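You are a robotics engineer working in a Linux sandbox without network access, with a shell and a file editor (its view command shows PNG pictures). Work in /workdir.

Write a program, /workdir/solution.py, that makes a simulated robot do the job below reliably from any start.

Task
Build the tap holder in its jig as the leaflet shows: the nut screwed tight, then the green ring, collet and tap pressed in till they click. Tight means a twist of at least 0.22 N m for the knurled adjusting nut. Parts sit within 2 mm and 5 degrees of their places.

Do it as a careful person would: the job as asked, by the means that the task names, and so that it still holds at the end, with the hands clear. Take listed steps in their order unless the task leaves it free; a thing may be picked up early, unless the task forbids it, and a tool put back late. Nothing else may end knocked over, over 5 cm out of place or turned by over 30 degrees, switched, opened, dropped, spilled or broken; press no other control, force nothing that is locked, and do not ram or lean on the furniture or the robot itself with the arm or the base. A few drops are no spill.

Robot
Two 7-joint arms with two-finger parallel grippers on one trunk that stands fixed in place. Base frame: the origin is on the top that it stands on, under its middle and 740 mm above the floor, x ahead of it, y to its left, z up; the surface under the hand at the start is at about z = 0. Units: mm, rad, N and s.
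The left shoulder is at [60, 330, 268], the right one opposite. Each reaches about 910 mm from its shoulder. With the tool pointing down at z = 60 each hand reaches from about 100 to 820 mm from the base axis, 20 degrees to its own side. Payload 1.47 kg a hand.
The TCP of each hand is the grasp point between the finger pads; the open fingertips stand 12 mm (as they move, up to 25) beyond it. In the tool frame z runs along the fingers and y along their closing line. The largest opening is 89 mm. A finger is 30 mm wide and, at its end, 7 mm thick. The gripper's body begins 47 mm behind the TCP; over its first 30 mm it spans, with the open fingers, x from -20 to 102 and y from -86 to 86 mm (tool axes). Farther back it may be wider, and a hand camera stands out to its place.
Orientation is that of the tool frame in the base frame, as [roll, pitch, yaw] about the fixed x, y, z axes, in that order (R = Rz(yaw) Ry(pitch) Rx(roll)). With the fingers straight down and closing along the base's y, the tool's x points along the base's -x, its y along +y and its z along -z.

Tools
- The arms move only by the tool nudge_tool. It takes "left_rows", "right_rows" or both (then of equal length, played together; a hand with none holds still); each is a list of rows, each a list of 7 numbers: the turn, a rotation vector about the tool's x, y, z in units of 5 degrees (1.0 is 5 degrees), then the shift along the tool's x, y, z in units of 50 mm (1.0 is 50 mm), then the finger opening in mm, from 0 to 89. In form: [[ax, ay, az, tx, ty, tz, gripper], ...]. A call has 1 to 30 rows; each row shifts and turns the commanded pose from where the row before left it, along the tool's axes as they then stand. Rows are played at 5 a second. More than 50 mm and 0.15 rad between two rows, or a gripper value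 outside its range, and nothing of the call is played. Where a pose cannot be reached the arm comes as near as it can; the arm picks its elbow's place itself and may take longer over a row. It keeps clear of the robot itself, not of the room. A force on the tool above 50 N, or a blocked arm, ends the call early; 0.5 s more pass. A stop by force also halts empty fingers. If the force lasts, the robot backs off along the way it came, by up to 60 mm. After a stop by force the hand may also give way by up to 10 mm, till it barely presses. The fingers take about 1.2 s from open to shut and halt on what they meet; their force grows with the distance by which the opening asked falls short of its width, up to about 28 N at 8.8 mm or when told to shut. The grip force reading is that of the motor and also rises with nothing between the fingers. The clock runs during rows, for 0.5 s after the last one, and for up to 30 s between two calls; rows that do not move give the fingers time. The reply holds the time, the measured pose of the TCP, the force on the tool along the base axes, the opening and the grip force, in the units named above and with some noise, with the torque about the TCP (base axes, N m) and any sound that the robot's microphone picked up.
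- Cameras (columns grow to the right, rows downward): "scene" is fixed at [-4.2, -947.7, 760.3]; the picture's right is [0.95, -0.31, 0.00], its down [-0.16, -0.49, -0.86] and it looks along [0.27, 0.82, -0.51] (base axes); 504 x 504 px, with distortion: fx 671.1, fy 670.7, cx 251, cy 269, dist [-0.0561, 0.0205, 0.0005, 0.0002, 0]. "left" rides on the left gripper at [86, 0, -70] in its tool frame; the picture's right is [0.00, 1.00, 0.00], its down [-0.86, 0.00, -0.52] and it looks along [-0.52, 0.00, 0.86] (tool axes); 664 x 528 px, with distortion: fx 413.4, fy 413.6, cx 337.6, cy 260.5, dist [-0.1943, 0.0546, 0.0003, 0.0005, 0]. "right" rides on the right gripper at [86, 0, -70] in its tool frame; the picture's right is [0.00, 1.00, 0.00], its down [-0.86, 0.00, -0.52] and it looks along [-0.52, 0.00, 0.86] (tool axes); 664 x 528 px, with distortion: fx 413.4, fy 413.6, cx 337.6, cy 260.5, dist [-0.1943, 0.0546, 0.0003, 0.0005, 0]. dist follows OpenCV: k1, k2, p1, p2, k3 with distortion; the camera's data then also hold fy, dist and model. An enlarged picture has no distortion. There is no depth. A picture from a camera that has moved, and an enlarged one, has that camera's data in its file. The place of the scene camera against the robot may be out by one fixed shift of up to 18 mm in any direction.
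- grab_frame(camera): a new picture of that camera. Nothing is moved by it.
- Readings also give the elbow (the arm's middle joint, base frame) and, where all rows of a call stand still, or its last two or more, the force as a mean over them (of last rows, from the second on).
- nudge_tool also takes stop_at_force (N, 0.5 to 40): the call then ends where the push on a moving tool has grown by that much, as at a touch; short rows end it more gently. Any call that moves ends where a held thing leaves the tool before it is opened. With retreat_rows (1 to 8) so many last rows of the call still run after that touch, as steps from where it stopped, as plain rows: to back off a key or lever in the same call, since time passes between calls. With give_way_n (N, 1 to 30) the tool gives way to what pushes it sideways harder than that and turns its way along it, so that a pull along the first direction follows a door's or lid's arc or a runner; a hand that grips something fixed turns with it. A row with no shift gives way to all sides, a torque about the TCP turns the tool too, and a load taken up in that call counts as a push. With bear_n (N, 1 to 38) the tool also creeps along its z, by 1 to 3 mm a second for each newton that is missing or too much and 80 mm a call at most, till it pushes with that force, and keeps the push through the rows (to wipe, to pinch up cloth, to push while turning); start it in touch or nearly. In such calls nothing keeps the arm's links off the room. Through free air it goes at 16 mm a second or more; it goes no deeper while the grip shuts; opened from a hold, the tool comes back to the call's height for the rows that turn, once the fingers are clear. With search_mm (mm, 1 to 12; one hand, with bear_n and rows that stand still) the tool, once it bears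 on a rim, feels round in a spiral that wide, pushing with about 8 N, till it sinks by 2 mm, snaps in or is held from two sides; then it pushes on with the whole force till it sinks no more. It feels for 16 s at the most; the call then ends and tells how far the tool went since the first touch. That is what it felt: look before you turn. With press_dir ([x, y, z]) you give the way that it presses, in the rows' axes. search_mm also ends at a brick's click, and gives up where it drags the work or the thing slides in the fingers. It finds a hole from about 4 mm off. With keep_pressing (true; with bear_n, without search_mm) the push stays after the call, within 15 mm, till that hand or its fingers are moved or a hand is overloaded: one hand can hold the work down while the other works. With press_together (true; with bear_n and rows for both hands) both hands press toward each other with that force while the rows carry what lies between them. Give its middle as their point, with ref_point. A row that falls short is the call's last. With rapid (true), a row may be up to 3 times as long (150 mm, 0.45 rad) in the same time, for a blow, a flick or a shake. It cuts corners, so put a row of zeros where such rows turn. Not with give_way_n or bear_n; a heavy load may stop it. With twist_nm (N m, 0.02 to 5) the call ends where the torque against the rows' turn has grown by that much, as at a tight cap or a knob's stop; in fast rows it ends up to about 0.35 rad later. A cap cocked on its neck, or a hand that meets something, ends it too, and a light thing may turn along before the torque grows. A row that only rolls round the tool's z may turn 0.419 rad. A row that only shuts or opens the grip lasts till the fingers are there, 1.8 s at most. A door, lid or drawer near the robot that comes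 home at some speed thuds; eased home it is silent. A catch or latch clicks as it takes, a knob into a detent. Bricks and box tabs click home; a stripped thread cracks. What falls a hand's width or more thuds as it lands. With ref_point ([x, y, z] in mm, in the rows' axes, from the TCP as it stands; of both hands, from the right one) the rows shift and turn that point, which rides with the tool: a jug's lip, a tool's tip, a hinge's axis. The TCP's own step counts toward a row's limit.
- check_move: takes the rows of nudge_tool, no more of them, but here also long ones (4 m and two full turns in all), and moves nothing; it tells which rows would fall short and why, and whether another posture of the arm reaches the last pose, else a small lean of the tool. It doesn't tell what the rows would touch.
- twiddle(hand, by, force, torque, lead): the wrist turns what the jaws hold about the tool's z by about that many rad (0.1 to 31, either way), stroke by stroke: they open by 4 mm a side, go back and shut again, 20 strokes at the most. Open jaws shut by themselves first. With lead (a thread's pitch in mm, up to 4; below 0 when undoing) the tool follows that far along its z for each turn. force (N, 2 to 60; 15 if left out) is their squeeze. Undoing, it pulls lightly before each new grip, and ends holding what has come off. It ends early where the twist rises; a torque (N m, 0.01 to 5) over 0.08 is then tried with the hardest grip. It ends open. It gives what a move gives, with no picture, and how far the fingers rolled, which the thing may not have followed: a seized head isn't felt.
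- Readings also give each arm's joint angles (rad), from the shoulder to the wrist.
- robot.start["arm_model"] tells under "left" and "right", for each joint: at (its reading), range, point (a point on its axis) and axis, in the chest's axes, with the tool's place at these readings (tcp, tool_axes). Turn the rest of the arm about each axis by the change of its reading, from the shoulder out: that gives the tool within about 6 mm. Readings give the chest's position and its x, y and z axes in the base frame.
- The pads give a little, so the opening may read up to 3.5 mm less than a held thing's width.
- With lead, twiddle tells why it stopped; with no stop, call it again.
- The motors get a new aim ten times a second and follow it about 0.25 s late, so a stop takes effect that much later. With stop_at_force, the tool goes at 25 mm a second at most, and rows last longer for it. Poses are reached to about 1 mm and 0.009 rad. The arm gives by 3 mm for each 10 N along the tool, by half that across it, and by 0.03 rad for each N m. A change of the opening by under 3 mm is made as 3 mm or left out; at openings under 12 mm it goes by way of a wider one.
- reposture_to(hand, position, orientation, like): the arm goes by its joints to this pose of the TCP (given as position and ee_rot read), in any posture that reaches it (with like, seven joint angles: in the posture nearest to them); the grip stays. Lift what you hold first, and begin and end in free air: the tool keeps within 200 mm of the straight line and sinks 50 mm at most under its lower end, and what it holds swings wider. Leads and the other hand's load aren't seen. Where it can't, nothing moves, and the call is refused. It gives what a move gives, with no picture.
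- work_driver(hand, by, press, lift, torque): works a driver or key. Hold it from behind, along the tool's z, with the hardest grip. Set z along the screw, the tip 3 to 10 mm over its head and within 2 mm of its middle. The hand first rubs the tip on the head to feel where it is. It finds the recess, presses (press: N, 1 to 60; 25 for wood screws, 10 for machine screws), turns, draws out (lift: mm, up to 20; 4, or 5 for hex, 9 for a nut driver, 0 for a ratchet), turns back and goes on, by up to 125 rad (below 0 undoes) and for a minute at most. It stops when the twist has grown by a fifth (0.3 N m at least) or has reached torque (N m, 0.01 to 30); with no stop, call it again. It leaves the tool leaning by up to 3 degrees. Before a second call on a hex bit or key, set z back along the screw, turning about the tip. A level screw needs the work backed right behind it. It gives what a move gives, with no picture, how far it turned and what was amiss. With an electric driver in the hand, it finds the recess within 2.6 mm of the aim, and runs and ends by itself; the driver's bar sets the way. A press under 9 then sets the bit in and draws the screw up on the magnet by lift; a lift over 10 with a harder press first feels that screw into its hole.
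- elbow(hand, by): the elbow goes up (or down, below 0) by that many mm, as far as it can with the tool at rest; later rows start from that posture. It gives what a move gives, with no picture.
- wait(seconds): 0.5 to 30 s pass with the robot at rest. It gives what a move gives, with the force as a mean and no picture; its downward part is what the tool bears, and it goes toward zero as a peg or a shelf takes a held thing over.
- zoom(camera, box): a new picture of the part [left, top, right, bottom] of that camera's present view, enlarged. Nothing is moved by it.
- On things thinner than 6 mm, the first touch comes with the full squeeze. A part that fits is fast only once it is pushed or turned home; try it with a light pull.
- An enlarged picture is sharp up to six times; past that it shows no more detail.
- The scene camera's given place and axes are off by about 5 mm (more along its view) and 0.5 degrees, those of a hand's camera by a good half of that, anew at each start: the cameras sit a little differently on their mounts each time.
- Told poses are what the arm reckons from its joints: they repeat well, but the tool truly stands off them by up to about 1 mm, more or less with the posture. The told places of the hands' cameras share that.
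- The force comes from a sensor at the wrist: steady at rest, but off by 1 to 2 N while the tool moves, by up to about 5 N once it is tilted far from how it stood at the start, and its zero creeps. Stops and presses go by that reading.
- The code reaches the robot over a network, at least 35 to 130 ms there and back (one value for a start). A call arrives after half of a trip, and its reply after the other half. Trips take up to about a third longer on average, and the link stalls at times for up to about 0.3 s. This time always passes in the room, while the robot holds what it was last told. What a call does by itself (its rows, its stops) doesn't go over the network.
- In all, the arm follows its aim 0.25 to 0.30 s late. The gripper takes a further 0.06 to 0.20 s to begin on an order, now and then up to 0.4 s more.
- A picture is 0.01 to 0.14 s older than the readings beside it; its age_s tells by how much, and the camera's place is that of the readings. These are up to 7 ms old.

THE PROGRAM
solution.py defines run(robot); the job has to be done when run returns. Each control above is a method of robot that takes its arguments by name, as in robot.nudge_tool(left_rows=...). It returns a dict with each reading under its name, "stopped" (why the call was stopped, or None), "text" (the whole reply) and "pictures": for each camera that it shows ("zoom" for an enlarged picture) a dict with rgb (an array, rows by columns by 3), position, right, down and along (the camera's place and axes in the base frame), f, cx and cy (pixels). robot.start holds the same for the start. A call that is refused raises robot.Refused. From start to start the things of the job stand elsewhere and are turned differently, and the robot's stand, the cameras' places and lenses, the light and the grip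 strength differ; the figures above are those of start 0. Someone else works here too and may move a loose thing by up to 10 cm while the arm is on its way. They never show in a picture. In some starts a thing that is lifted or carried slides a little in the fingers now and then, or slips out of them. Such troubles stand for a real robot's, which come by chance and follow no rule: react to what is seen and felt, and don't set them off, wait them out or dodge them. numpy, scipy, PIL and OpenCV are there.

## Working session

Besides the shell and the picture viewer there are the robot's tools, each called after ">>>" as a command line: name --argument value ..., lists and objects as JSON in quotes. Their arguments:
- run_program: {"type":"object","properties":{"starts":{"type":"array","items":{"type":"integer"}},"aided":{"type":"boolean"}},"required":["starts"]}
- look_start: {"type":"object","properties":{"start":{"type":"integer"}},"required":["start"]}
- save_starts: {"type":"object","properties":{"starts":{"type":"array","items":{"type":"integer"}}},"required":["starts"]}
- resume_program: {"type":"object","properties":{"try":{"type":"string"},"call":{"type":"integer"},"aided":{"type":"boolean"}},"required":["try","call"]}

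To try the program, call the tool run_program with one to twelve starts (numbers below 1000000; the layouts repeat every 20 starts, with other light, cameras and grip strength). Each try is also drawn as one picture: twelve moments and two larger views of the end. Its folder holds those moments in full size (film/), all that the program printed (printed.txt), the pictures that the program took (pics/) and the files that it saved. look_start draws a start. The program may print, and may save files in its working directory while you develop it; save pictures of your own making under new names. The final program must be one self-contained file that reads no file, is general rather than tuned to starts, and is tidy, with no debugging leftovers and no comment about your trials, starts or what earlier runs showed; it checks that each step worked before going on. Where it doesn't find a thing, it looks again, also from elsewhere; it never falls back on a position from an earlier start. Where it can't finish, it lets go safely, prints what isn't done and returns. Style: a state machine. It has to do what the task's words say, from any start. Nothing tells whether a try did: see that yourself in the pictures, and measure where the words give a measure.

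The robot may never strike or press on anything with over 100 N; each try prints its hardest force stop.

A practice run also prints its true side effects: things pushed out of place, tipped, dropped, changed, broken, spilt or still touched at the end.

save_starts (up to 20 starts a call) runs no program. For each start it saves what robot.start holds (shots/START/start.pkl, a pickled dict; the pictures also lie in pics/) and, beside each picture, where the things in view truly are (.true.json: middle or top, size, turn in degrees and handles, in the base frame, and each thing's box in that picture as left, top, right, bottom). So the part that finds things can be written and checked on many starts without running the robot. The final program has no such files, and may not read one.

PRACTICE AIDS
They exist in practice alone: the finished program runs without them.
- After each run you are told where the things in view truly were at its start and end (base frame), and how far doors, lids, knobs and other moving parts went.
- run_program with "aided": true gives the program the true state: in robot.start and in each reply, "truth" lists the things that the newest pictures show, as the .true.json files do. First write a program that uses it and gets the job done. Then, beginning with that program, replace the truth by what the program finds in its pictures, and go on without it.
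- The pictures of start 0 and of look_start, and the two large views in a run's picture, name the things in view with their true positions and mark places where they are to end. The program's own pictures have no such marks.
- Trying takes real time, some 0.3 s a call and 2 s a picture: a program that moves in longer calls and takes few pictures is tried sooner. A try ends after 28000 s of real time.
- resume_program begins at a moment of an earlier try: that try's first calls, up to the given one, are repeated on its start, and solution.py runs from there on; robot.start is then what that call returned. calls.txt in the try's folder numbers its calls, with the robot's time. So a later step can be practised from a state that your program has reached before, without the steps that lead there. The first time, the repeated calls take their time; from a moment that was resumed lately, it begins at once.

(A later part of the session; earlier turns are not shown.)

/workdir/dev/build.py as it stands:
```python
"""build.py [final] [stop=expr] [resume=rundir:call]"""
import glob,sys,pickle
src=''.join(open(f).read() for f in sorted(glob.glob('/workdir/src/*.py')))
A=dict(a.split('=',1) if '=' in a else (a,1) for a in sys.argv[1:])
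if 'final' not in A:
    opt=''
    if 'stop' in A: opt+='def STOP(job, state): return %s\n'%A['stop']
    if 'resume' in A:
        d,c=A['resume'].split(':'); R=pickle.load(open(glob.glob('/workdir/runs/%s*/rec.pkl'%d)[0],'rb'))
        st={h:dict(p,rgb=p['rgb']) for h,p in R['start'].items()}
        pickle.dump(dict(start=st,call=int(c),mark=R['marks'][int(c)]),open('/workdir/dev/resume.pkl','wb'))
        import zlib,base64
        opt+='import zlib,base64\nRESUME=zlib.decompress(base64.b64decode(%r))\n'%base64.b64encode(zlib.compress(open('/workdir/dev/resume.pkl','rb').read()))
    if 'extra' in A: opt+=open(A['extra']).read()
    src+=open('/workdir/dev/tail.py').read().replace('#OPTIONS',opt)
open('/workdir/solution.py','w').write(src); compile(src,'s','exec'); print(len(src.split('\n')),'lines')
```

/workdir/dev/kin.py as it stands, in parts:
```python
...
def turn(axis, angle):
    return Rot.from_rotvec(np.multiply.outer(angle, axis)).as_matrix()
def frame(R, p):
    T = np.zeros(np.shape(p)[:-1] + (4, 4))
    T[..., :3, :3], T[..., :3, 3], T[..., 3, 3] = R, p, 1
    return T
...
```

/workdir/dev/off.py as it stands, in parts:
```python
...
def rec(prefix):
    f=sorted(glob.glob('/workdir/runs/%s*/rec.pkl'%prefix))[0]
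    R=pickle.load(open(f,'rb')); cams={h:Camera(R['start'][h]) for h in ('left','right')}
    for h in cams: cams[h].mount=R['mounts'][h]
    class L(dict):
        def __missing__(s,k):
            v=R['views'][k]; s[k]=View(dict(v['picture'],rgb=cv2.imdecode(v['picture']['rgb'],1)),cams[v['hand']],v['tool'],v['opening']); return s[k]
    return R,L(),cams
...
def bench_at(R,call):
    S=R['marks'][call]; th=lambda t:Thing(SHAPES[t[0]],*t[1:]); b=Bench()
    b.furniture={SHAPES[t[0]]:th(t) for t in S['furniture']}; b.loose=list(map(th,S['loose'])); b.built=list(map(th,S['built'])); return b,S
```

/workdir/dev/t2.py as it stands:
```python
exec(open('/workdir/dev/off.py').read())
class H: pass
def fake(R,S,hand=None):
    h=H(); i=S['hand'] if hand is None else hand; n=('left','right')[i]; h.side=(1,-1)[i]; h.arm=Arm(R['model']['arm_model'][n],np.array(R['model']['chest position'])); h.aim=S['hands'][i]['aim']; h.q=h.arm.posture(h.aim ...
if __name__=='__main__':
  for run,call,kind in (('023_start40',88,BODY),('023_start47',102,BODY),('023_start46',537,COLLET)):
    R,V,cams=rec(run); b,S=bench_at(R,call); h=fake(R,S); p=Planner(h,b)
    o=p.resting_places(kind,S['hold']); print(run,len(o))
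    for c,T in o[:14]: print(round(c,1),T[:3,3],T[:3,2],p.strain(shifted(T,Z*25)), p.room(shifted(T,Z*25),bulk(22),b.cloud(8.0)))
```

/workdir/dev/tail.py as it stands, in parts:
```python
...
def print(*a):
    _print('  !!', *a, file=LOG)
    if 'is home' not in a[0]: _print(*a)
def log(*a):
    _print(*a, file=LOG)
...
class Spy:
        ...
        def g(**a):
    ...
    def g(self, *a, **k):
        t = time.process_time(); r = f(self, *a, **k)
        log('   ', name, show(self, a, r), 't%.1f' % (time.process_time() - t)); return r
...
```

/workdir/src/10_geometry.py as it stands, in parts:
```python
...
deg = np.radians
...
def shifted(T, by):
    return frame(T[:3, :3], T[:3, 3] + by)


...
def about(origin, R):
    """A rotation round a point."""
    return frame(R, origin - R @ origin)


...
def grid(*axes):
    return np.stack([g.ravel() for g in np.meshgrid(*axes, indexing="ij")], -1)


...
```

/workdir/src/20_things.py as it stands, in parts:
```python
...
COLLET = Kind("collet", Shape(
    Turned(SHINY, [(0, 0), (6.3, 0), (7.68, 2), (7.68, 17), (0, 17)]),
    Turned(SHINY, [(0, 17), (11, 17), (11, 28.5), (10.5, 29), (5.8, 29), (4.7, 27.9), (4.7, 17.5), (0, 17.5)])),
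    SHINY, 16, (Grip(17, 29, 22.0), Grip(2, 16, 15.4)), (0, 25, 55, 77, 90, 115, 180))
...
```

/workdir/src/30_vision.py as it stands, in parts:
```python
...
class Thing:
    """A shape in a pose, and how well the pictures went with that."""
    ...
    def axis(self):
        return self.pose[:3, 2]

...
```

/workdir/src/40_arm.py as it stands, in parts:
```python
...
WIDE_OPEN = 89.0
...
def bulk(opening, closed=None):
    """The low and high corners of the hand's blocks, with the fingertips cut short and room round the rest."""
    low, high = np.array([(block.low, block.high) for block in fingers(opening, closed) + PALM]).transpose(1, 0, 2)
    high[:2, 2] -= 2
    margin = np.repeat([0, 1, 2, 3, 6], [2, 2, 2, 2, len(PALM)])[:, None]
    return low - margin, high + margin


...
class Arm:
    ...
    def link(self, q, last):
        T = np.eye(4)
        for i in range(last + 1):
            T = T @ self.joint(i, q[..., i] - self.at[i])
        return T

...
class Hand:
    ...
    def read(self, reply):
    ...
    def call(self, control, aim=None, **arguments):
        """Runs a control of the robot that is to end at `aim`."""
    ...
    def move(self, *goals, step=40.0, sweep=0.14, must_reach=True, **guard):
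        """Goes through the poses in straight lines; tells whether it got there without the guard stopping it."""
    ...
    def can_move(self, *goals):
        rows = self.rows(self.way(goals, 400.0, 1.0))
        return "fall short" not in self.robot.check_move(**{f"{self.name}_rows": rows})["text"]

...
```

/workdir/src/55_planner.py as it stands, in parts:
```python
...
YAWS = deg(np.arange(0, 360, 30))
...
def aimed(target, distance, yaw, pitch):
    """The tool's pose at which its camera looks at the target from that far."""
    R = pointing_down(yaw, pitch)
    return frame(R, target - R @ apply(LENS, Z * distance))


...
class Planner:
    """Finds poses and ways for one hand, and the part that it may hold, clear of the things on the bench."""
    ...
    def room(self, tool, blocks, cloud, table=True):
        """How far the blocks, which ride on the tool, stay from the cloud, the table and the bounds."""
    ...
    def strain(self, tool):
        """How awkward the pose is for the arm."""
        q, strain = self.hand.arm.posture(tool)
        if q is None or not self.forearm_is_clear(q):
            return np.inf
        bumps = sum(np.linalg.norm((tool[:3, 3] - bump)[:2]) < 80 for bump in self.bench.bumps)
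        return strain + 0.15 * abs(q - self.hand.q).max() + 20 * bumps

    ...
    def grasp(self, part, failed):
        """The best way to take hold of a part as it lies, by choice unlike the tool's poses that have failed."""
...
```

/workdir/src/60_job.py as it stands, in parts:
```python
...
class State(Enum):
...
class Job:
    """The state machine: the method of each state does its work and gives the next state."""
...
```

```bash
cd /workdir && cat > dev/t_map.py <<'EOF'
exec(open('/workdir/dev/t2.py').read().split("if __name__")[0])
R,V,cams=rec('040_start216'); c=min(c for c,m in R['marks'].items() if m['state']=='FIND'); b,S=bench_at(R,c); b.loose=[]
rng=np.random.default_rng(0)
ys=eval(sys.argv[1]); print('    ',*['%9d'%y for y in ys])
for x in (-50,10,70,130,580):
    row=[]
    for y in ys:
        h=fake(R,S,int(y<0)); p=Planner(h,b)
        pose=frame(turn(Z,rng.uniform(0,6.3))@turn(Y,np.pi/2),(x,y,11))@frame(p=-COLLET.shape.middle); t=Thing(COLLET.shape,pose)
        if np.linalg.norm((b.cloud(8.)-t.centre)[:,:2],axis=1).min()<12: row.append('   x     '); continue
        cloud,blocks=b.cloud(12.),bulk(WIDE_OPEN,0.)
        n=sum(p.room(T,blocks,cloud)>14 and p.strain(T)<np.inf for T in (aimed(t.centre,240,a,q) for a,q in grid(YAWS,deg([0,-12,12]))))
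        b.loose=[t]; g=p.grasp(t,[]); b.loose=[]
        row.append('%3d/%5.1f'%(n,g.cost if g else -1))
    print('%4d'%x,*row,flush=True)
EOF
(ulimit -v 3000000; timeout 560 python3 dev/t_map.py "[-100,-160,-220,-330,-440,-520,-620]" > /tmp/l1.txt 2>&1 &  timeout 560 python3 dev/t_map.py "[0,100,160,220,440,520,620]" > /tmp/l2.txt 2>&1; wait); cat /tmp/l1.txt /tmp/l2.txt
```

```text
          -100      -160      -220      -330      -440      -520      -620
 -50   8/ 12.0  18/ 16.9  11/ 18.0   6/ 19.5  14/ 11.1  32/ 11.1  36/ 11.0
  10   3/ 24.7  11/ 12.3   4/ 19.8    x        8/ 20.6  29/ 11.1  36/ 11.3
  70   6/ 16.8  13/ 11.7   4/ 25.3    x        6/ 19.7  28/ 14.0  36/ 11.3
 130  19/ 22.3  24/ 22.7   8/ 31.1    x        9/ 17.3  30/ 10.9  36/ 10.8
 580    x        9/ 11.2  23/ 11.0  28/ 11.3  28/ 14.2  28/ 11.0  18/ 11.1
             0       100       160       220       440       520       620
 -50    x        8/ 13.7  18/ 16.1  11/ 17.4  14/ 16.5  32/ 15.4  36/ 11.8
  10    x        3/ 24.4  11/ 11.1   4/ 17.1   8/ 20.9  29/ 15.9  36/ 11.1
  70   3/ -1.0   6/ 16.2  13/ 11.0   4/ 17.6   6/ 11.1  28/ 11.2  36/ 11.0
 130  12/ 12.5  19/ 15.3  24/ 16.7   8/ 24.0   9/ 13.1  30/ 10.9  36/ 10.9
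 580    x         x         x         x       27/ 14.2  28/ 10.9  18/ 11.5
```

```bash
cd /workdir && python3 dev/build.py
```

```text
1992 lines
```

>>> run_program --starts '[209,219,220,221,222,224,227,232]'

```text
start 209: the program ran to its end; ended at 1072 s after 623 calls; force stops 0; side effects: none; picture: runs/043_start209/film.png
truly, at the start (base frame, mm): holder body middle [479.0, 278.0, 48.0], turned -81.0 degrees; friction disc middle [330.0, 194.0, 22.0], turned -77.0 degrees; drive ring middle [273.0, 103.0, 25.0], turned -77.0 degrees; friction disc middle [256.0, 177.0, 22.0], turned -77.0 degrees; pressure plate middle [229.0, -316.0, 23.0], turned -95.0 degrees; wave spring middle [347.0, 120.0, 23.0], turned -77.0 degrees; wave spring middle [222.0, -392.0, 23.0], turned -95.0 degrees; slip washer middle [365.0, 46.0, 22.0], turned -77.0 degrees; knurled adjusting nut middle [235.0, -241.0, 26.0], turned -95.0 degrees; size ring middle [218.0, -153.0, 5.0], turned -131.0 degrees; tap collet middle [437.0, -416.0, 11.0], turned 178.0 degrees; machine tap middle [298.0, -399.0, 53.0], turned -95.0 degrees; ring board middle [310.0, 112.0, 13.0], turned -77.0 degrees; leaflet middle [573.0, 12.0, 133.0], turned -92.0 degrees; fittings board middle [266.0, -320.0, 16.0], turned -95.0 degrees
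truly, at the end (base frame, mm): holder body middle [350.0, -100.0, 63.0], turned -89.0 degrees; friction disc middle [350.0, -101.0, 68.0], turned -50.0 degrees; drive ring middle [350.0, -101.0, 61.0], turned -50.0 degrees; friction disc middle [350.0, -101.0, 55.0], turned -105.0 degrees; pressure plate middle [350.0, -101.0, 72.0], turned -97.0 degrees; wave spring middle [350.0, -101.0, 77.0], turned -105.0 degrees; wave spring middle [351.0, -101.0, 82.0], turned -67.0 degrees; slip washer middle [350.0, -101.0, 86.0], turned -105.0 degrees; knurled adjusting nut middle [350.0, -100.0, 94.0], turned -84.0 degrees; size ring middle [350.0, -100.0, 106.0], turned -159.0 degrees; tap collet middle [350.0, -100.0, 109.0], turned -29.0 degrees; machine tap middle [350.0, -100.0, 140.0], turned -123.0 degrees
the tap holder is built

start 219: the program ran to its end; ended at 1112 s after 666 calls; force stops 0; side effects: none; picture: runs/043_start219/film.png
truly, at the start (base frame, mm): holder body middle [142.0, 171.0, 48.0], turned 67.0 degrees; friction disc middle [324.0, 395.0, 22.0], turned -78.0 degrees; drive ring middle [266.0, 304.0, 25.0], turned -78.0 degrees; pressure plate middle [255.0, -188.0, 23.0], turned -86.0 degrees; wave spring middle [340.0, 320.0, 23.0], turned -78.0 degrees; wave spring middle [261.0, -263.0, 23.0], turned -86.0 degrees; slip washer middle [357.0, 246.0, 22.0], turned -78.0 degrees; knurled adjusting nut middle [249.0, -112.0, 26.0], turned -86.0 degrees; size ring middle [390.0, -12.0, 5.0], turned -147.0 degrees; tap collet middle [175.0, -37.0, 11.0], turned 146.0 degrees; machine tap middle [336.0, -258.0, 53.0], turned -86.0 degrees; leaflet middle [548.0, 205.0, 133.0], turned -86.0 degrees; ring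 board middle [303.0, 312.0, 13.0], turned -78.0 degrees; fittings board middle [293.0, -185.0, 16.0], turned -86.0 degrees; screw carton middle [630.0, 610.0, 30.0], turned -82.0 degrees
truly, at the end (base frame, mm): holder body middle [300.0, 50.0, 63.0], turned 91.0 degrees; friction disc middle [300.0, 50.0, 68.0], turned -50.0 degrees; drive ring middle [301.0, 50.0, 61.0], turned -50.0 degrees; pressure plate middle [300.0, 50.0, 72.0], turned -30.0 degrees; wave spring middle [300.0, 50.0, 77.0], turned -106.0 degrees; wave spring middle [300.0, 50.0, 82.0], turned -57.0 degrees; slip washer middle [300.0, 50.0, 86.0], turned -50.0 degrees; knurled adjusting nut middle [300.0, 50.0, 94.0], turned 142.0 degrees; size ring middle [300.0, 50.0, 106.0], turned -90.0 degrees; tap collet middle [300.0, 50.0, 109.0], turned 116.0 degrees; machine tap middle [300.0, 50.0, 140.0], turned -58.0 degrees
grasp: the part left the fingers
the collet isn't where it seemed to be
the tap holder is built

start 220: the program ran to its end; ended at 1231 s after 733 calls; force stops 0; side effects: none; picture: runs/043_start220/film.png
truly, at the start (base frame, mm): holder body middle [489.0, 120.0, 24.0], turned 89.0 degrees; friction disc middle [293.0, 355.0, 22.0], turned -83.0 degrees; drive ring middle [227.0, 270.0, 25.0], turned -83.0 degrees; friction disc middle [218.0, 346.0, 22.0], turned -83.0 degrees; pressure plate middle [297.0, -139.0, 23.0], turned -111.0 degrees; wave spring middle [302.0, 279.0, 23.0], turned -83.0 degrees; wave spring middle [271.0, -210.0, 23.0], turned -111.0 degrees; slip washer middle [311.0, 204.0, 22.0], turned -83.0 degrees; knurled adjusting nut middle [324.0, -68.0, 26.0], turned -111.0 degrees; size ring middle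 [294.0, 59.0, 11.0], turned 108.0 degrees; tap collet middle [358.0, -205.0, 21.0], turned 9.0 degrees; machine tap middle [342.0, -237.0, 53.0], turned -111.0 degrees; leaflet middle [596.0, 279.0, 133.0], turned -78.0 degrees; fittings board middle [333.0, -153.0, 16.0], turned -111.0 degrees; ring board middle [265.0, 275.0, 13.0], turned -83.0 degrees
truly, at the end (base frame, mm): holder body middle [350.0, 100.0, 63.0], turned -89.0 degrees; friction disc middle [350.0, 101.0, 55.0], turned -111.0 degrees; drive ring middle [351.0, 100.0, 61.0], turned -54.0 degrees; pressure plate middle [350.0, 101.0, 72.0], turned -82.0 degrees; wave spring middle [351.0, 100.0, 77.0], turned -54.0 degrees; wave spring middle [351.0, 100.0, 82.0], turned -82.0 degrees; slip washer middle [351.0, 100.0, 86.0], turned -55.0 degrees; knurled adjusting nut middle [350.0, 100.0, 94.0], turned -157.0 degrees; size ring middle [350.0, 100.0, 106.0], turned 113.0 degrees; tap collet middle [350.0, 100.0, 109.0], turned 121.0 degrees; machine tap middle [350.0, 100.0, 140.0], turned -83.0 degrees
the collet isn't where it seemed to be
the collet isn't where it seemed to be
the tap holder is built

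start 221: the program ran to its end; ended at 1065 s after 622 calls; force stops 0; side effects: none; picture: runs/043_start221/film.png
truly, at the start (base frame, mm): holder body middle [217.0, -25.0, 48.0], turned -139.0 degrees; friction disc middle [329.0, 234.0, 22.0], turned -79.0 degrees; drive ring middle [269.0, 145.0, 25.0], turned -79.0 degrees; friction disc middle [254.0, 219.0, 22.0], turned -79.0 degrees; pressure plate middle [327.0, -231.0, 23.0], turned -89.0 degrees; wave spring middle [343.0, 159.0, 23.0], turned -79.0 degrees; wave spring middle [328.0, -307.0, 23.0], turned -89.0 degrees; slip washer middle [358.0, 85.0, 22.0], turned -79.0 degrees; knurled adjusting nut middle [326.0, -156.0, 26.0], turned -89.0 degrees; size ring middle [352.0, -403.0, 5.0], turned -80.0 degrees; tap collet middle [204.0, -352.0, 11.0], turned 116.0 degrees; machine tap middle [404.0, -306.0, 53.0], turned -89.0 degrees; leaflet middle [616.0, -5.0, 133.0], turned -90.0 degrees; tap box middle [670.0, -470.0, 11.0], turned -86.0 degrees; tap box middle [715.0, -480.0, 11.0], turned -93.0 degrees; fittings board middle [365.0, -231.0, 16.0], turned -89.0 degrees
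truly, at the end (base frame, mm): holder body middle [350.0, -50.0, 63.0], turned -89.0 degrees; drive ring middle [350.0, -51.0, 61.0], turned -51.0 degrees; pressure plate middle [350.0, -51.0, 72.0], turned -61.0 degrees; wave spring middle [351.0, -50.0, 77.0], turned -50.0 degrees; slip washer middle [350.0, -51.0, 86.0], turned -109.0 degrees; knurled adjusting nut middle [350.0, -50.0, 94.0], turned -80.0 degrees; size ring middle [350.0, -50.0, 106.0], turned -52.0 degrees; tap collet middle [350.0, -50.0, 109.0], turned 89.0 degrees; machine tap middle [350.0, -50.0, 140.0], turned -62.0 degrees
the tap holder is built

start 222: the program ran to its end; ended at 1036 s after 577 calls; force stops 0; side effects: none; picture: runs/043_start222/film.png
truly, at the start (base frame, mm): holder body middle [137.0, 107.0, 48.0], turned 16.0 degrees; friction disc middle [328.0, 233.0, 22.0], turned -78.0 degrees; drive ring middle [269.0, 144.0, 25.0], turned -78.0 degrees; friction disc middle [254.0, 218.0, 22.0], turned -78.0 degrees; pressure plate middle [201.0, -319.0, 23.0], turned -93.0 degrees; wave spring middle [343.0, 159.0, 23.0], turned -78.0 degrees; wave spring middle [198.0, -395.0, 23.0], turned -93.0 degrees; slip washer middle [359.0, 85.0, 22.0], turned -78.0 degrees; knurled adjusting nut middle [205.0, -243.0, 26.0], turned -93.0 degrees; size ring middle [393.0, -122.0, 5.0], turned 61.0 degrees; tap collet middle [303.0, -431.0, 20.0], turned 131.0 degrees; machine tap middle [274.0, -398.0, 53.0], turned -93.0 degrees; leaflet middle [540.0, -76.0, 133.0], turned -91.0 degrees; ring board middle [306.0, 151.0, 13.0], turned -78.0 degrees; fittings board middle [239.0, -321.0, 16.0], turned -93.0 degrees; tap box middle [620.0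, -520.0, 11.0], turned -86.0 degrees
truly, at the end (base frame, mm): holder body middle [300.0, -100.0, 63.0], turned 91.0 degrees; friction disc middle [300.0, -100.0, 68.0], turned -50.0 degrees; drive ring middle [301.0, -100.0, 61.0], turned -106.0 degrees; friction disc middle [301.0, -100.0, 55.0], turned -50.0 degrees; pressure plate middle [300.0, -100.0, 72.0], turned -64.0 degrees; wave spring middle [300.0, -100.0, 77.0], turned -107.0 degrees; wave spring middle [300.0, -100.0, 82.0], turned -65.0 degrees; slip washer middle [300.0, -100.0, 86.0], turned -51.0 degrees; knurled adjusting nut middle [300.0, -100.0, 94.0], turned -80.0 degrees; size ring middle [300.0, -100.0, 106.0], turned 33.0 degrees; tap collet middle [300.0, -100.0, 109.0], turned 112.0 degrees; machine tap middle [300.0, -100.0, 140.0], turned -65.0 degrees
the tap holder is built

start 224: the program ran to its end; ended at 706 s after 795 calls; force stops 0; side effects: none; picture: runs/043_start224/film.png
truly, at the start (base frame, mm): holder body middle [202.0, 169.0, 48.0], turned -51.0 degrees; friction disc middle [423.0, 257.0, 22.0], turned -88.0 degrees; drive ring middle [350.0, 179.0, 25.0], turned -88.0 degrees; friction disc middle [347.0, 254.0, 22.0], turned -88.0 degrees; pressure plate middle [302.0, -215.0, 23.0], turned -90.0 degrees; wave spring middle [426.0, 181.0, 23.0], turned -88.0 degrees; wave spring middle [302.0, -291.0, 23.0], turned -90.0 degrees; slip washer middle [429.0, 105.0, 22.0], turned -88.0 degrees; knurled adjusting nut middle [302.0, -139.0, 26.0], turned -90.0 degrees; size ring middle [486.0, -238.0, 5.0], turned 75.0 degrees; tap collet middle [233.0, -242.0, 11.0], turned -27.0 degrees; machine tap middle [378.0, -291.0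, 53.0], turned -90.0 degrees; ring board middle [388.0, 180.0, 13.0], turned -88.0 degrees; leaflet middle [610.0, 63.0, 133.0], turned -84.0 degrees; fittings board middle [340.0, -215.0, 16.0], turned -90.0 degrees
truly, at the end (base frame, mm): holder body middle [350.0, 0.0, 63.0], turned 163.0 degrees; friction disc middle [423.0, 257.0, 22.0], turned -88.0 degrees; drive ring middle [350.0, 179.0, 25.0], turned -88.0 degrees; friction disc middle [347.0, 254.0, 22.0], turned -88.0 degrees; pressure plate middle [302.0, -215.0, 23.0], turned -90.0 degrees; wave spring middle [426.0, 181.0, 23.0], turned -88.0 degrees; wave spring middle [302.0, -291.0, 23.0], turned -90.0 degrees; slip washer middle [429.0, 105.0, 22.0], turned -88.0 degrees; knurled adjusting nut middle [302.0, -139.0, 26.0], turned -90.0 degrees; size ring middle [486.0, -238.0, 5.0], turned 75.0 degrees; tap collet middle [233.0, -242.0, 11.0], turned -27.0 degrees; machine tap middle [378.0, -291.0, 53.0], turned -90.0 degrees; ring board middle [388.0, 180.0, 13.0], turned -88.0 degrees; fittings board middle [340.0, -215.0, 16.0], turned -90.0 degrees; leaflet middle [610.0, 63.0, 133.0], turned -84.0 degrees
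the holder body seems to have moved
key: the arm fell short
set_down: no place to put the part down
set_down: no place to put the part down
set_down: no place to put the part down
set_down: no place to put the part down
set_down: no place to put the part down
set_down: no place to put the part down
set_down: no place to put the part down
set_down: no place to put the part down
set_down: no place to put the part down
set_down: no place to put the part down
set_down: no place to put the part down
set_down: no place to put the part down
set_down: no place to put the part down
set_down: no place to put the part down
set_down: no place to put the part down
set_down: no place to put the part down
set_down: no place to put the part down
set_down: no place to put the part down
set_down: no place to put the part down
set_down: no place to put the part down
set_down: no place to put the part down
set_down: no place to put the part down
set_down: no place to put the part down
set_down: no place to put the part down
set_down: no place to put the part down
not fitted: holder body, friction disc, drive ring, friction disc, pressure plate, wave spring, wave spring, slip washer, adjusting nut, green ring, collet, tap
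finish: no way to park the arm

start 227: the program ran to its end; ended at 1188 s after 688 calls; force stops 0; side effects: none; picture: runs/043_start227/film.png
truly, at the start (base frame, mm): holder body middle [486.0, 84.0, 22.0], turned -64.0 degrees; friction disc middle [248.0, 229.0, 22.0], turned -84.0 degrees; drive ring middle [180.0, 146.0, 25.0], turned -84.0 degrees; friction disc middle [172.0, 221.0, 22.0], turned -84.0 degrees; pressure plate middle [256.0, -233.0, 23.0], turned -100.0 degrees; wave spring middle [256.0, 154.0, 23.0], turned -84.0 degrees; wave spring middle [243.0, -308.0, 23.0], turned -100.0 degrees; slip washer middle [264.0, 78.0, 22.0], turned -84.0 degrees; knurled adjusting nut middle [270.0, -159.0, 26.0], turned -100.0 degrees; size ring middle [297.0, -58.0, 11.0], turned 45.0 degrees; tap collet middle [453.0, -193.0, 11.0], turned 106.0 degrees; machine tap middle [317.0, -322.0, 53.0], turned -100.0 degrees; fittings board middle [294.0, -240.0, 16.0], turned -100.0 degrees; leaflet middle [633.0, 79.0, 133.0], turned -86.0 degrees; ring board middle [218.0, 150.0, 13.0], turned -84.0 degrees
truly, at the end (base frame, mm): holder body middle [350.0, 0.0, 63.0], turned -90.0 degrees; friction disc middle [350.0, 1.0, 55.0], turned -55.0 degrees; drive ring middle [350.0, 1.0, 61.0], turned -112.0 degrees; pressure plate middle [351.0, 0.0, 72.0], turned -76.0 degrees; wave spring middle [351.0, 1.0, 77.0], turned -80.0 degrees; wave spring middle [351.0, 0.0, 82.0], turned -76.0 degrees; slip washer middle [351.0, 0.0, 86.0], turned -111.0 degrees; knurled adjusting nut middle [350.0, 0.0, 94.0], turned -167.0 degrees; size ring middle [350.0, 0.0, 106.0], turned 71.0 degrees; tap collet middle [350.0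, 0.0, 109.0], turned 113.0 degrees; machine tap middle [350.0, 0.0, 140.0], turned -72.0 degrees
the tap holder is built

start 232: the program ran to its end; ended at 1112 s after 657 calls; force stops 0; side effects: none; picture: runs/043_start232/film.png
truly, at the start (base frame, mm): holder body middle [234.0, -136.0, 48.0], turned -149.0 degrees; friction disc middle [232.0, 185.0, 22.0], turned -78.0 degrees; drive ring middle [173.0, 96.0, 25.0], turned -78.0 degrees; friction disc middle [158.0, 170.0, 22.0], turned -78.0 degrees; pressure plate middle [440.0, -330.0, 23.0], turned -91.0 degrees; wave spring middle [247.0, 111.0, 23.0], turned -78.0 degrees; wave spring middle [438.0, -406.0, 23.0], turned -91.0 degrees; slip washer middle [263.0, 37.0, 22.0], turned -78.0 degrees; knurled adjusting nut middle [441.0, -254.0, 26.0], turned -91.0 degrees; size ring middle [338.0, -234.0, 5.0], turned -132.0 degrees; tap collet middle [350.0, -151.0, 20.0], turned -91.0 degrees; machine tap middle [514.0, -407.0, 53.0], turned -91.0 degrees; leaflet middle [567.0, 67.0, 133.0], turned -106.0 degrees; fittings board middle [478.0, -330.0, 16.0], turned -91.0 degrees; ring board middle [210.0, 103.0, 13.0], turned -78.0 degrees
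truly, at the end (base frame, mm): holder body middle [350.0, -100.0, 63.0], turned -89.0 degrees; drive ring middle [350.0, -100.0, 61.0], turned -105.0 degrees; pressure plate middle [351.0, -100.0, 72.0], turned -32.0 degrees; wave spring middle [350.0, -100.0, 77.0], turned -49.0 degrees; slip washer middle [350.0, -100.0, 86.0], turned -106.0 degrees; knurled adjusting nut middle [350.0, -100.0, 94.0], turned -138.0 degrees; size ring middle [350.0, -100.0, 106.0], turned -105.0 degrees; tap collet middle [350.0, -100.0, 109.0], turned -51.0 degrees; machine tap middle [350.0, -100.0, 140.0], turned -62.0 degrees
the tap holder is built
```

```bash
cd /workdir && sed -n '/INSERT holder/,/FINISH/p' runs/043_start224/log.txt | grep -v "^    look " | sed -e 's/\[ */[/g' -e 's/  */ /g' | cut -c1-260 | head -70
```

```text
== INSERT holder body call 107 clock 191 tries 3 real 410 cpu 86
 #109 194s l nudge n10 [353.2 -4.4 184.5] r[-0.1 -11.9 130.1] w22.6 F [0.8 0.4 -2.6] Tz 0.03 q7 0.0 
 carry True t0.1
 hold [12.86 -0.27 90.9 ] [-0.2 -0. -0.98] was [13.73 0. 90.74] [-0.21 0. -0.98] [0.58 0.58 0.22 0.18 0.29 0.6 0.6 0.16 0.17 0.19]
 mouth size120 [350.3 -0.1 23. ] ax[-0. -0. 1.] (0.57 0.79) [0.57 0.56 0.56 0.56 0.56]
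 #111 198s l nudge n4 [351.7 -5.6 132.9] r[-0.1 -11.6 113.8] w22.6 F [0.4 0.3 -2.6] Tz 0.02 q7 -0.2 
 #112 200s l nudge n11 [354.8 -2.2 121.7] r[-0.3 -11.8 158.2] w22.6 F [0.2 -0.3 -2.6] Tz 0.01 q7 0.4 {'stop_at_force': 7.0} 
 #113 204s l nudge n12 [355.1 -2.4 106.7] r[-0.3 -11.8 158.2] w22.6 F [0.5 0.2 -2.2] Tz 0.02 q7 0.4 {'stop_at_force': 4.0} stopped in row 12 (left hand): the force on the tool changed 
 #114 205s l nudge n2 [355.1 -2.4 106.7] r[-0.3 -11.8 158.2] w22.6 F [0.6 0.2 -2.2] Tz 0.02 q7 0.4 {'stop_at_force': 4.0} stopped in row 2 (left hand): the force on the tool changed 
== KEY holder body call 114 clock 205 tries 3 real 430 cpu 89
 #115 206s l nudge n1 [354.8 -2.4 107.8] r[-0.4 -11.8 158.2] w22.6 F [0.5 0.4 -2.9] Tz 0.02 q7 0.4 
 #116 212s l nudge n30 [354.8 1.3 107.5] r[-0.1 -11.7 -154.9] w22.6 F [-0.6 1.3 -3. ] Tz 0.0 q7 1.0 {'twist_nm': 0.12} 
 #117 215s l nudge n26 [354.4 1.9 107.8] r[-0.5 -11.8 -141.5] w22.6 F [-0.3 0.7 -3. ] Tz 0.02 q7 1.2 {'twist_nm': 0.12} stopped in row 10 (left hand): the torque grew by the amount 
 #118 218s l nudge n9 [354.4 1.1 107.5] r[-0.4 -11.8 -155.6] w22.6 F [0. 0.4 -2.7] Tz 0.01 q7 1.0 {'twist_nm': 0.12} 
 #119 218s l nudge n2 [354.6 1.3 118.3] r[-0.5 -11.9 -155.5] w22.6 F [0. 0.6 -3.1] Tz 0.02 q7 1.0 
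 #120 221s l nudge n11 [351.1 5.4 118.2] r[-0.6 -11.8 -88.1] w22.6 F [-0.8 0.8 -3.3] Tz 0.02 q7 2.2 
 #121 224s l nudge n10 [350.6 4.5 106.9] r[-0.6 -12. -88.1] w22.6 F [-3.6 1.3 4.5] Tz 0.03 q7 2.2 {'stop_at_force': 16.0} 
 #122 225s l nudge n1 [350.7 4.5 106.9] r[-0.7 -12. -88.2] w22.6 F [-3.6 0. 2.7] Tz 0.07 q7 2.2 
 #123 229s l nudge n30 [349.7 5.3 106.3] r[-0.9 -11.6 -77.7] w22.6 F [-0.5 0.4 -3.4] Tz 0.02 q7 2.0 {'twist_nm': 0.12} stopped in row 9 (left hand): the torque grew by the amount 
 #124 231s l nudge n9 [350.1 5.5 106.1] r[-0.8 -11.5 -91.4] w22.6 F [0. 0.5 -3.2] Tz 0.03 q7 1.8 {'twist_nm': 0.12} 
 #125 232s l nudge n3 [349.7 5.7 118.3] r[-0.9 -11.4 -91.3] w22.6 F [-0.5 0.5 -3.3] Tz 0.02 q7 1.8 
 #126 235s l nudge n11 [344.9 2.4 119.2] r[-0.8 -11.8 -23.8] w22.6 F [-0.5 0. -3.3] Tz 0.02 q7 2.9 
 #127 238s l nudge n10 [344.8 2.3 104.5] r[-0.8 -11.8 -23.9] w22.6 F [-0.5 0.2 -3.1] Tz 0.02 q7 2.9 {'stop_at_force': 16.0} 
 #128 239s l nudge n1 [344.8 2.3 104.6] r[-0.8 -11.8 -23.9] w22.6 F [-0.7 0.3 -3. ] Tz 0.01 q7 2.9 
 #129 245s l nudge n30 [344.1 1.3 105.4] r[-0.8 -11.4 -10.1] w22.6 F [-0.3 0. -2.9] Tz 0.02 q7 3.1 {'twist_nm': 0.12} 
 OFF [-1. 3. -0.4] q [2.45 1.05 -1.63 2.39 1.2 1.04 3.06] ".398]\nright_elbow: [2.9, -292.1, 557.8]\nleft joints allow a turn about the tool's z of: [6.283, 0.0]\nchest position: [-0.0, -0.1, 268.1]\nchest axes: [[1.0, 0.0, 0.0], [0.0, 1.0, 0.0], [0.0, 0.0, 1.
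 !! key: the arm fell short
== RECOVER holder body call 129 clock 245 tries 4 real 486 cpu 89
 #130 246s l nudge n6 [344.1 1.3 105.5] r[-0.8 -11.4 -10.1] w22.6 F [-0.6 0.1 -3. ] Tz 0.01 q7 3.1 
 OFF [0. 0. -59.9] q [2.45 1.05 -1.63 2.39 1.2 1.04 3.06] ".398]\nright_elbow: [2.9, -292.1, 557.8]\nleft joints allow a turn about the tool's z of: [6.283, 0.0]\nchest position: [-0.0, -0.1, 268.1]\nchest axes: [[1.0, 0.0, 0.0], [0.0, 1.0, 0.0], [0.0, 0.0, 1.
== SET_DOWN holder body call 130 clock 246 tries 4 real 487 cpu 89
 hold [7.61 0.12 82.96] [-0.12 -0.01 -0.99] was [12.86 -0.27 90.9 ] [-0.2 -0. -0.98] [0.3 0.47 0.17 0.17 0.2 0.27 0.42 0.22 0.14 0.16]
 check: left hand would fall short: row 1 (row 1: the arm would meet the robot's body; short by 80.0 mm and 0.0 rad; another posture of the arm reaches the last pose)
 #133 248s l nudge n6 [344.1 1.3 105.4] r[-0.8 -11.4 -10.1] w22.6 F [-0.3 0. -2.9] Tz 0.02 q7 3.1 
 OFF [0. 0. -234.6] q [2.45 1.05 -1.63 2.39 1.2 1.04 3.06] ".398]\nright_elbow: [2.9, -292.1, 557.8]\nleft joints allow a turn about the tool's z of: [6.283, 0.0]\nchest position: [-0.0, -0.1, 268.1]\nchest axes: [[1.0, 0.0, 0.0], [0.0, 1.0, 0.0], [0.0, 0.0, 1
 #134 249s l nudge n8 [344.1 1.3 105.4] r[-0.8 -11.4 -10.1] w22.6 F [-0.6 0. -2.9] Tz 0.02 q7 3.1 
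 OFF [0. 0. -314.6] q [2.45 1.05 -1.63 2.39 1.2 1.04 3.06] ".398]\nright_elbow: [2.9, -292.1, 557.8]\nleft joints allow a turn about the tool's z of: [6.283, 0.0]\nchest position: [-0.0, -0.1, 268.1]\nchest axes: [[1.0, 0.0, 0.0], [0.0, 1.0, 0.0], [0.0, 0.0, 1
 check: left hand would fall short: row 1 (row 1: the arm would meet the robot's body; short by 80.0 mm and 0.0 rad; another posture of the arm reaches the last pose)
 #136 250s l nudge n6 [344.1 1.3 105.5] r[-0.8 -11.4 -10.1] w22.6 F [-0.3 0.1 -3.1] Tz 0.01 q7 3.1 
 OFF [0. 0. -234.5] q [2.45 1.05 -1.63 2.39 1.2 1.04 3.06] ".398]\nright_elbow: [2.9, -292.1, 557.8]\nleft joints allow a turn about the tool's z of: [6.283, 0.0]\nchest position: [-0.0, -0.1, 268.1]\nchest axes: [[1.0, 0.0, 0.0], [0.0, 1.0, 0.0], [0.0, 0.0, 1
 #137 251s l nudge n8 [344.1 1.3 105.4] r[-0.8 -11.4 -10.1] w22.6 F [-0.4 0.1 -3.1] Tz 0.01 q7 3.1 
 OFF [0. 0. -314.6] q [2.45 1.05 -1.63 2.39 1.2 1.04 3.06] ".398]\nright_elbow: [2.9, -292.1, 557.8]\nleft joints allow a turn about the tool's z of: [6.283, 0.0]\nchest position: [-0.0, -0.1, 268.1]\nchest axes: [[1.0, 0.0, 0.0], [0.0, 1.0, 0.0], [0.0, 0.0, 1
 check: left hand would fall short: row 1 (row 1: the arm would meet the robot's body; short by 80.0 mm and 0.0 rad; another posture of the arm reaches the last pose)
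 #139 252s l nudge n6 [344.1 1.3 105.4] r[-0.8 -11.4 -10.1] w22.6 F [-0.3 0.1 -3.2] Tz 0.01 q7 3.1 
 OFF [0. 0. -234.6] q [2.45 1.05 -1.63 2.39 1.2 1.04 3.06] ".398]\nright_elbow: [2.9, -292.1, 557.8]\nleft joints allow a turn about the tool's z of: [6.283, 0.0]\nchest position: [-0.0, -0.1, 268.1]\nchest axes: [[1.0, 0.0, 0.0], [0.0, 1.0, 0.0], [0.0, 0.0, 1
 #140 253s l nudge n8 [344.1 1.3 105.5] r[-0.8 -11.4 -10.1] w22.6 F [-0.3 0. -3.2] Tz 0.01 q7 3.1 
 OFF [0. 0. -314.5] q [2.45 1.05 -1.63 2.39 1.2 1.04 3.06] ".398]\nright_elbow: [2.9, -292.1, 557.8]\nleft joints allow a turn about the tool's z of: [6.283, 0.0]\nchest position: [-0.0, -0.1, 268.1]\nchest axes: [[1.0, 0.0, 0.0], [0.0, 1.0, 0.0], [0.0, 0.0, 1
 check: left hand would fall short: row 1 (row 1: the arm would meet the robot's body; short by 80.0 mm and 0.0 rad; another posture of the arm reaches the last pose)
 #142 254s l nudge n6 [344.1 1.3 105.4] r[-0.8 -11.4 -10.1] w22.6 F [-0.4 0.1 -3.2] Tz 0.01 q7 3.1 
 OFF [0. 0. -234.6] q [2.45 1.05 -1.63 2.39 1.2 1.04 3.06] ".398]\nright_elbow: [2.9, -292.1, 557.8]\nleft joints allow a turn about the tool's z of: [6.283, 0.0]\nchest position: [-0.0, -0.1, 268.1]\nchest axes: [[1.0, 0.0, 0.0], [0.0, 1.0, 0.0], [0.0, 0.0, 1
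 #143 255s l nudge n8 [344.1 1.3 105.5] r[-0.8 -11.4 -10.1] w22.6 F [-0.5 0.1 -3. ] Tz 0.01 q7 3.1 
 OFF [0. 0. -314.5] q [2.45 1.05 -1.63 2.39 1.2 1.04 3.06] ".398]\nright_elbow: [2.9, -292.1, 557.8]\nleft joints allow a turn about the tool's z of: [6.283, 0.0]\nchest position: [-0.0, -0.1, 268.1]\nchest axes: [[1.0, 0.0, 0.0], [0.0, 1.0, 0.0], [0.0, 0.0, 1
 check: left hand would fall short: row 1 (row 1: the arm would meet the robot's body; short by 80.0 mm and 0.0 rad; another posture of the arm reaches the last pose)
 #145 256s l nudge n6 [344.1 1.3 105.5] r[-0.8 -11.4 -10.1] w22.6 F [-0.4 0.2 -3.2] Tz 0.01 q7 3.1 
 OFF [0. 0. -234.5] q [2.45 1.05 -1.63 2.39 1.2 1.04 3.06] ".398]\nright_elbow: [2.9, -292.1, 557.8]\nleft joints allow a turn about the tool's z of: [6.283, 0.0]\nchest position: [-0.0, -0.1, 268.1]\nchest axes: [[1.0, 0.0, 0.0], [0.0, 1.0, 0.0], [0.0, 0.0, 1
 #146 257s l nudge n8 [344.1 1.3 105.5] r[-0.8 -11.4 -10.1] w22.6 F [-0.2 0.1 -3.1] Tz 0.01 q7 3.1 
 OFF [0. 0. -314.5] q [2.45 1.05 -1.63 2.39 1.2 1.04 3.06] ".398]\nright_elbow: [2.9, -292.1, 557.8]\nleft joints allow a turn about the tool's z of: [6.283, 0.0]\nchest position: [-0.0, -0.1, 268.1]\nchest axes: [[1.0, 0.0, 0.0], [0.0, 1.0, 0.0], [0.0, 0.0, 1
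 check: left hand would fall short: row 1 (row 1: the arm would meet the robot's body; short by 80.0 mm and 0.0 rad; another posture of the arm reaches the last pose)
 #148 258s l nudge n6 [344.1 1.3 105.5] r[-0.8 -11.4 -10.1] w22.6 F [-0.6 0.1 -3.3] Tz 0.01 q7 3.1 
 OFF [0. 0. -234.5] q [2.45 1.05 -1.63 2.39 1.2 1.04 3.06] ".398]\nright_elbow: [2.9, -292.1, 557.8]\nleft joints allow a turn about the tool's z of: [6.283, 0.0]\nchest position: [-0.0, -0.1, 268.1]\nchest axes: [[1.0, 0.0, 0.0], [0.0, 1.0, 0.0], [0.0, 0.0, 1
 #149 259s l nudge n8 [344.1 1.3 105.5] r[-0.8 -11.4 -10.1] w22.6 F [-0.4 0.3 -3. ] Tz 0.0 q7 3.1 
 OFF [0. 0. -314.5] q [2.45 1.05 -1.63 2.39 1.2 1.04 3.06] ".398]\nright_elbow: [2.9, -292.1, 557.8]\nleft joints allow a turn about the tool's z of: [6.283, 0.0]\nchest position: [-0.0, -0.1, 268.1]\nchest axes: [[1.0, 0.0, 0.0], [0.0, 1.0, 0.0], [0.0, 0.0, 1
 check: left hand would fall short: row 1 (row 1: the arm would meet the robot's body; short by 80.0 mm and 0.0 rad; another posture of the arm reaches the last pose)
 #151 260s l nudge n6 [344.1 1.3 105.4] r[-0.8 -11.4 -10.1] w22.6 F [-0.2 0.1 -3.2] Tz 0.01 q7 3.1 
 OFF [0. 0. -234.6] q [2.45 1.05 -1.63 2.39 1.2 1.04 3.06] ".398]\nright_elbow: [2.9, -292.1, 557.8]\nleft joints allow a turn about the tool's z of: [6.283, 0.0]\nchest position: [-0.0, -0.1, 268.1]\nchest axes: [[1.0, 0.0, 0.0], [0.0, 1.0, 0.0], [0.0, 0.0, 1
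 #152 261s l nudge n8 [344.1 1.3 105.4] r[-0.8 -11.4 -10.1] w22.6 F [-0.4 0.3 -3.1] Tz 0.01 q7 3.1 
 OFF [0. 0. -314.6] q [2.45 1.05 -1.63 2.39 1.2 1.04 3.06] ".398]\nright_elbow: [2.9, -292.1, 557.8]\nleft joints allow a turn about the tool's z of: [6.283, 0.0]\nchest position: [-0.0, -0.1, 268.1]\nchest axes: [[1.0, 0.0, 0.0], [0.0, 1.0, 0.0], [0.0, 0.0, 1
 check: left hand would fall short: row 1 (row 1: the arm would meet the robot's body; short by 80.0 mm and 0.0 rad; another posture of the arm reaches the last pose)
 #154 262s l nudge n6 [344.1 1.3 105.5] r[-0.8 -11.4 -10.1] w22.6 F [-0.3 0.3 -3.2] Tz 0.01 q7 3.1 
 OFF [0. 0. -234.5] q [2.45 1.05 -1.63 2.39 1.2 1.04 3.06] ".398]\nright_elbow: [2.9, -292.1, 557.8]\nleft joints allow a turn about the tool's z of: [6.283, 0.0]\nchest position: [-0.0, -0.1, 268.1]\nchest axes: [[1.0, 0.0, 0.0], [0.0, 1.0, 0.0], [0.0, 0.0, 1
```

View /workdir/runs/043_start224/film.png

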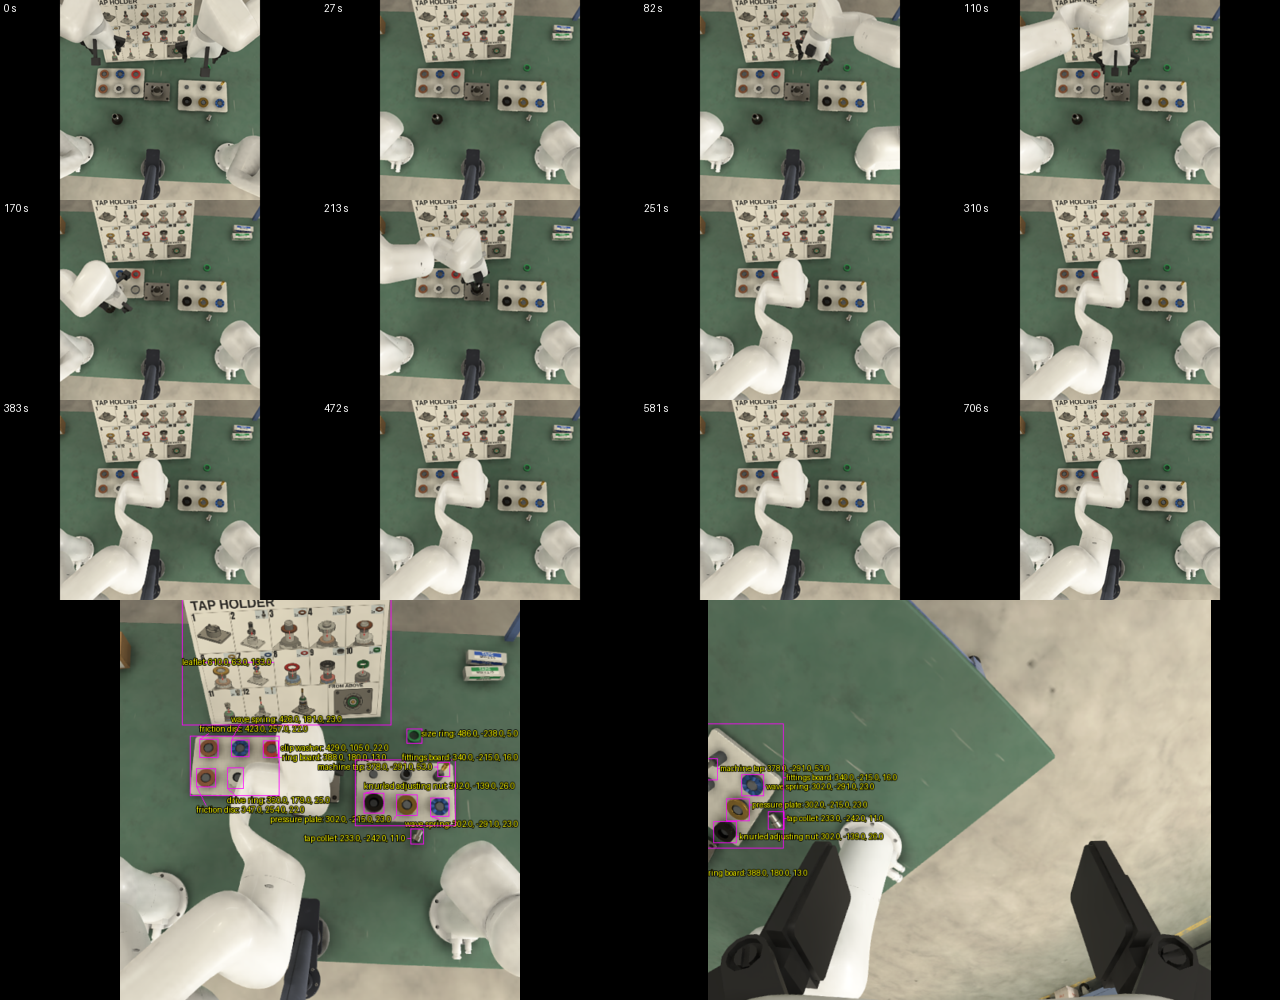

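```bash
cd /workdir && cat > dev/x_stuck.py <<'EOF'
def _rec(self):
    self.now = 'x'; h = self.hand
    def rep(s): log(s, h.q, h.pose[:3, 3], self.robot.last['text'][-260:] if 'short' in self.robot.last['text'] else '', self.robot.last['left_elbow'])
    log('axis', [(g.name, (g.arm.link(g.q, 6)[:3, :3] @ g.arm.axis[6])) for g in self.hands])
    log(h.can_move(about(h.aim[:3, 3], turn(Z, -0.5)) @ h.aim))
    h.call('elbow', hand=h.name, by=100); rep('elbow up')
    log(h.can_move(shifted(h.aim, Z * 60)))
    h.move(about(self.axis, turn(Z, -0.5)) @ h.aim, must_reach=False); rep('spin')
    log(h.can_move(shifted(h.aim, Z * 60)))
    h.call('elbow', hand=h.name, by=100); rep('elbow up')
    log(h.can_move(shifted(h.aim, Z * 60)))
    return State.END
Job.recover = _rec
EOF
python3 dev/build.py resume=043_start224:129 extra=dev/x_stuck.py
```

```text
2007 lines
```

>>> resume_program --try "043_start224" --call 129

```text
start 224: the program ran to its end; ended at 250 s after 7 calls; force stops 0; side effects: cl body is still touched; picture: runs/044_start224/film.png
truly, at the start (base frame, mm): holder body middle [202.0, 169.0, 48.0], turned -51.0 degrees; friction disc middle [423.0, 257.0, 22.0], turned -88.0 degrees; drive ring middle [350.0, 179.0, 25.0], turned -88.0 degrees; friction disc middle [347.0, 254.0, 22.0], turned -88.0 degrees; pressure plate middle [302.0, -215.0, 23.0], turned -90.0 degrees; wave spring middle [426.0, 181.0, 23.0], turned -88.0 degrees; wave spring middle [302.0, -291.0, 23.0], turned -90.0 degrees; slip washer middle [429.0, 105.0, 22.0], turned -88.0 degrees; knurled adjusting nut middle [302.0, -139.0, 26.0], turned -90.0 degrees; size ring middle [486.0, -238.0, 5.0], turned 75.0 degrees; tap collet middle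 [233.0, -242.0, 11.0], turned -27.0 degrees; machine tap middle [378.0, -291.0, 53.0], turned -90.0 degrees; ring board middle [388.0, 180.0, 13.0], turned -88.0 degrees; leaflet middle [610.0, 63.0, 133.0], turned -84.0 degrees; fittings board middle [340.0, -215.0, 16.0], turned -90.0 degrees
truly, at the end (base frame, mm): holder body middle [351.0, 1.0, 70.0], turned 137.0 degrees; friction disc middle [423.0, 257.0, 22.0], turned -88.0 degrees; drive ring middle [350.0, 179.0, 25.0], turned -88.0 degrees; friction disc middle [347.0, 254.0, 22.0], turned -88.0 degrees; pressure plate middle [302.0, -215.0, 23.0], turned -90.0 degrees; wave spring middle [426.0, 181.0, 23.0], turned -88.0 degrees; wave spring middle [302.0, -291.0, 23.0], turned -90.0 degrees; slip washer middle [429.0, 105.0, 22.0], turned -88.0 degrees; knurled adjusting nut middle [302.0, -139.0, 26.0], turned -90.0 degrees; size ring middle [486.0, -238.0, 5.0], turned 75.0 degrees; tap collet middle [233.0, -242.0, 11.0], turned -27.0 degrees; machine tap middle [378.0, -291.0, 53.0], turned -90.0 degrees; ring board middle [388.0, 180.0, 13.0], turned -88.0 degrees; fittings board middle [340.0, -215.0, 16.0], turned -90.0 degrees; leaflet middle [610.0, 63.0, 133.0], turned -84.0 degrees
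```

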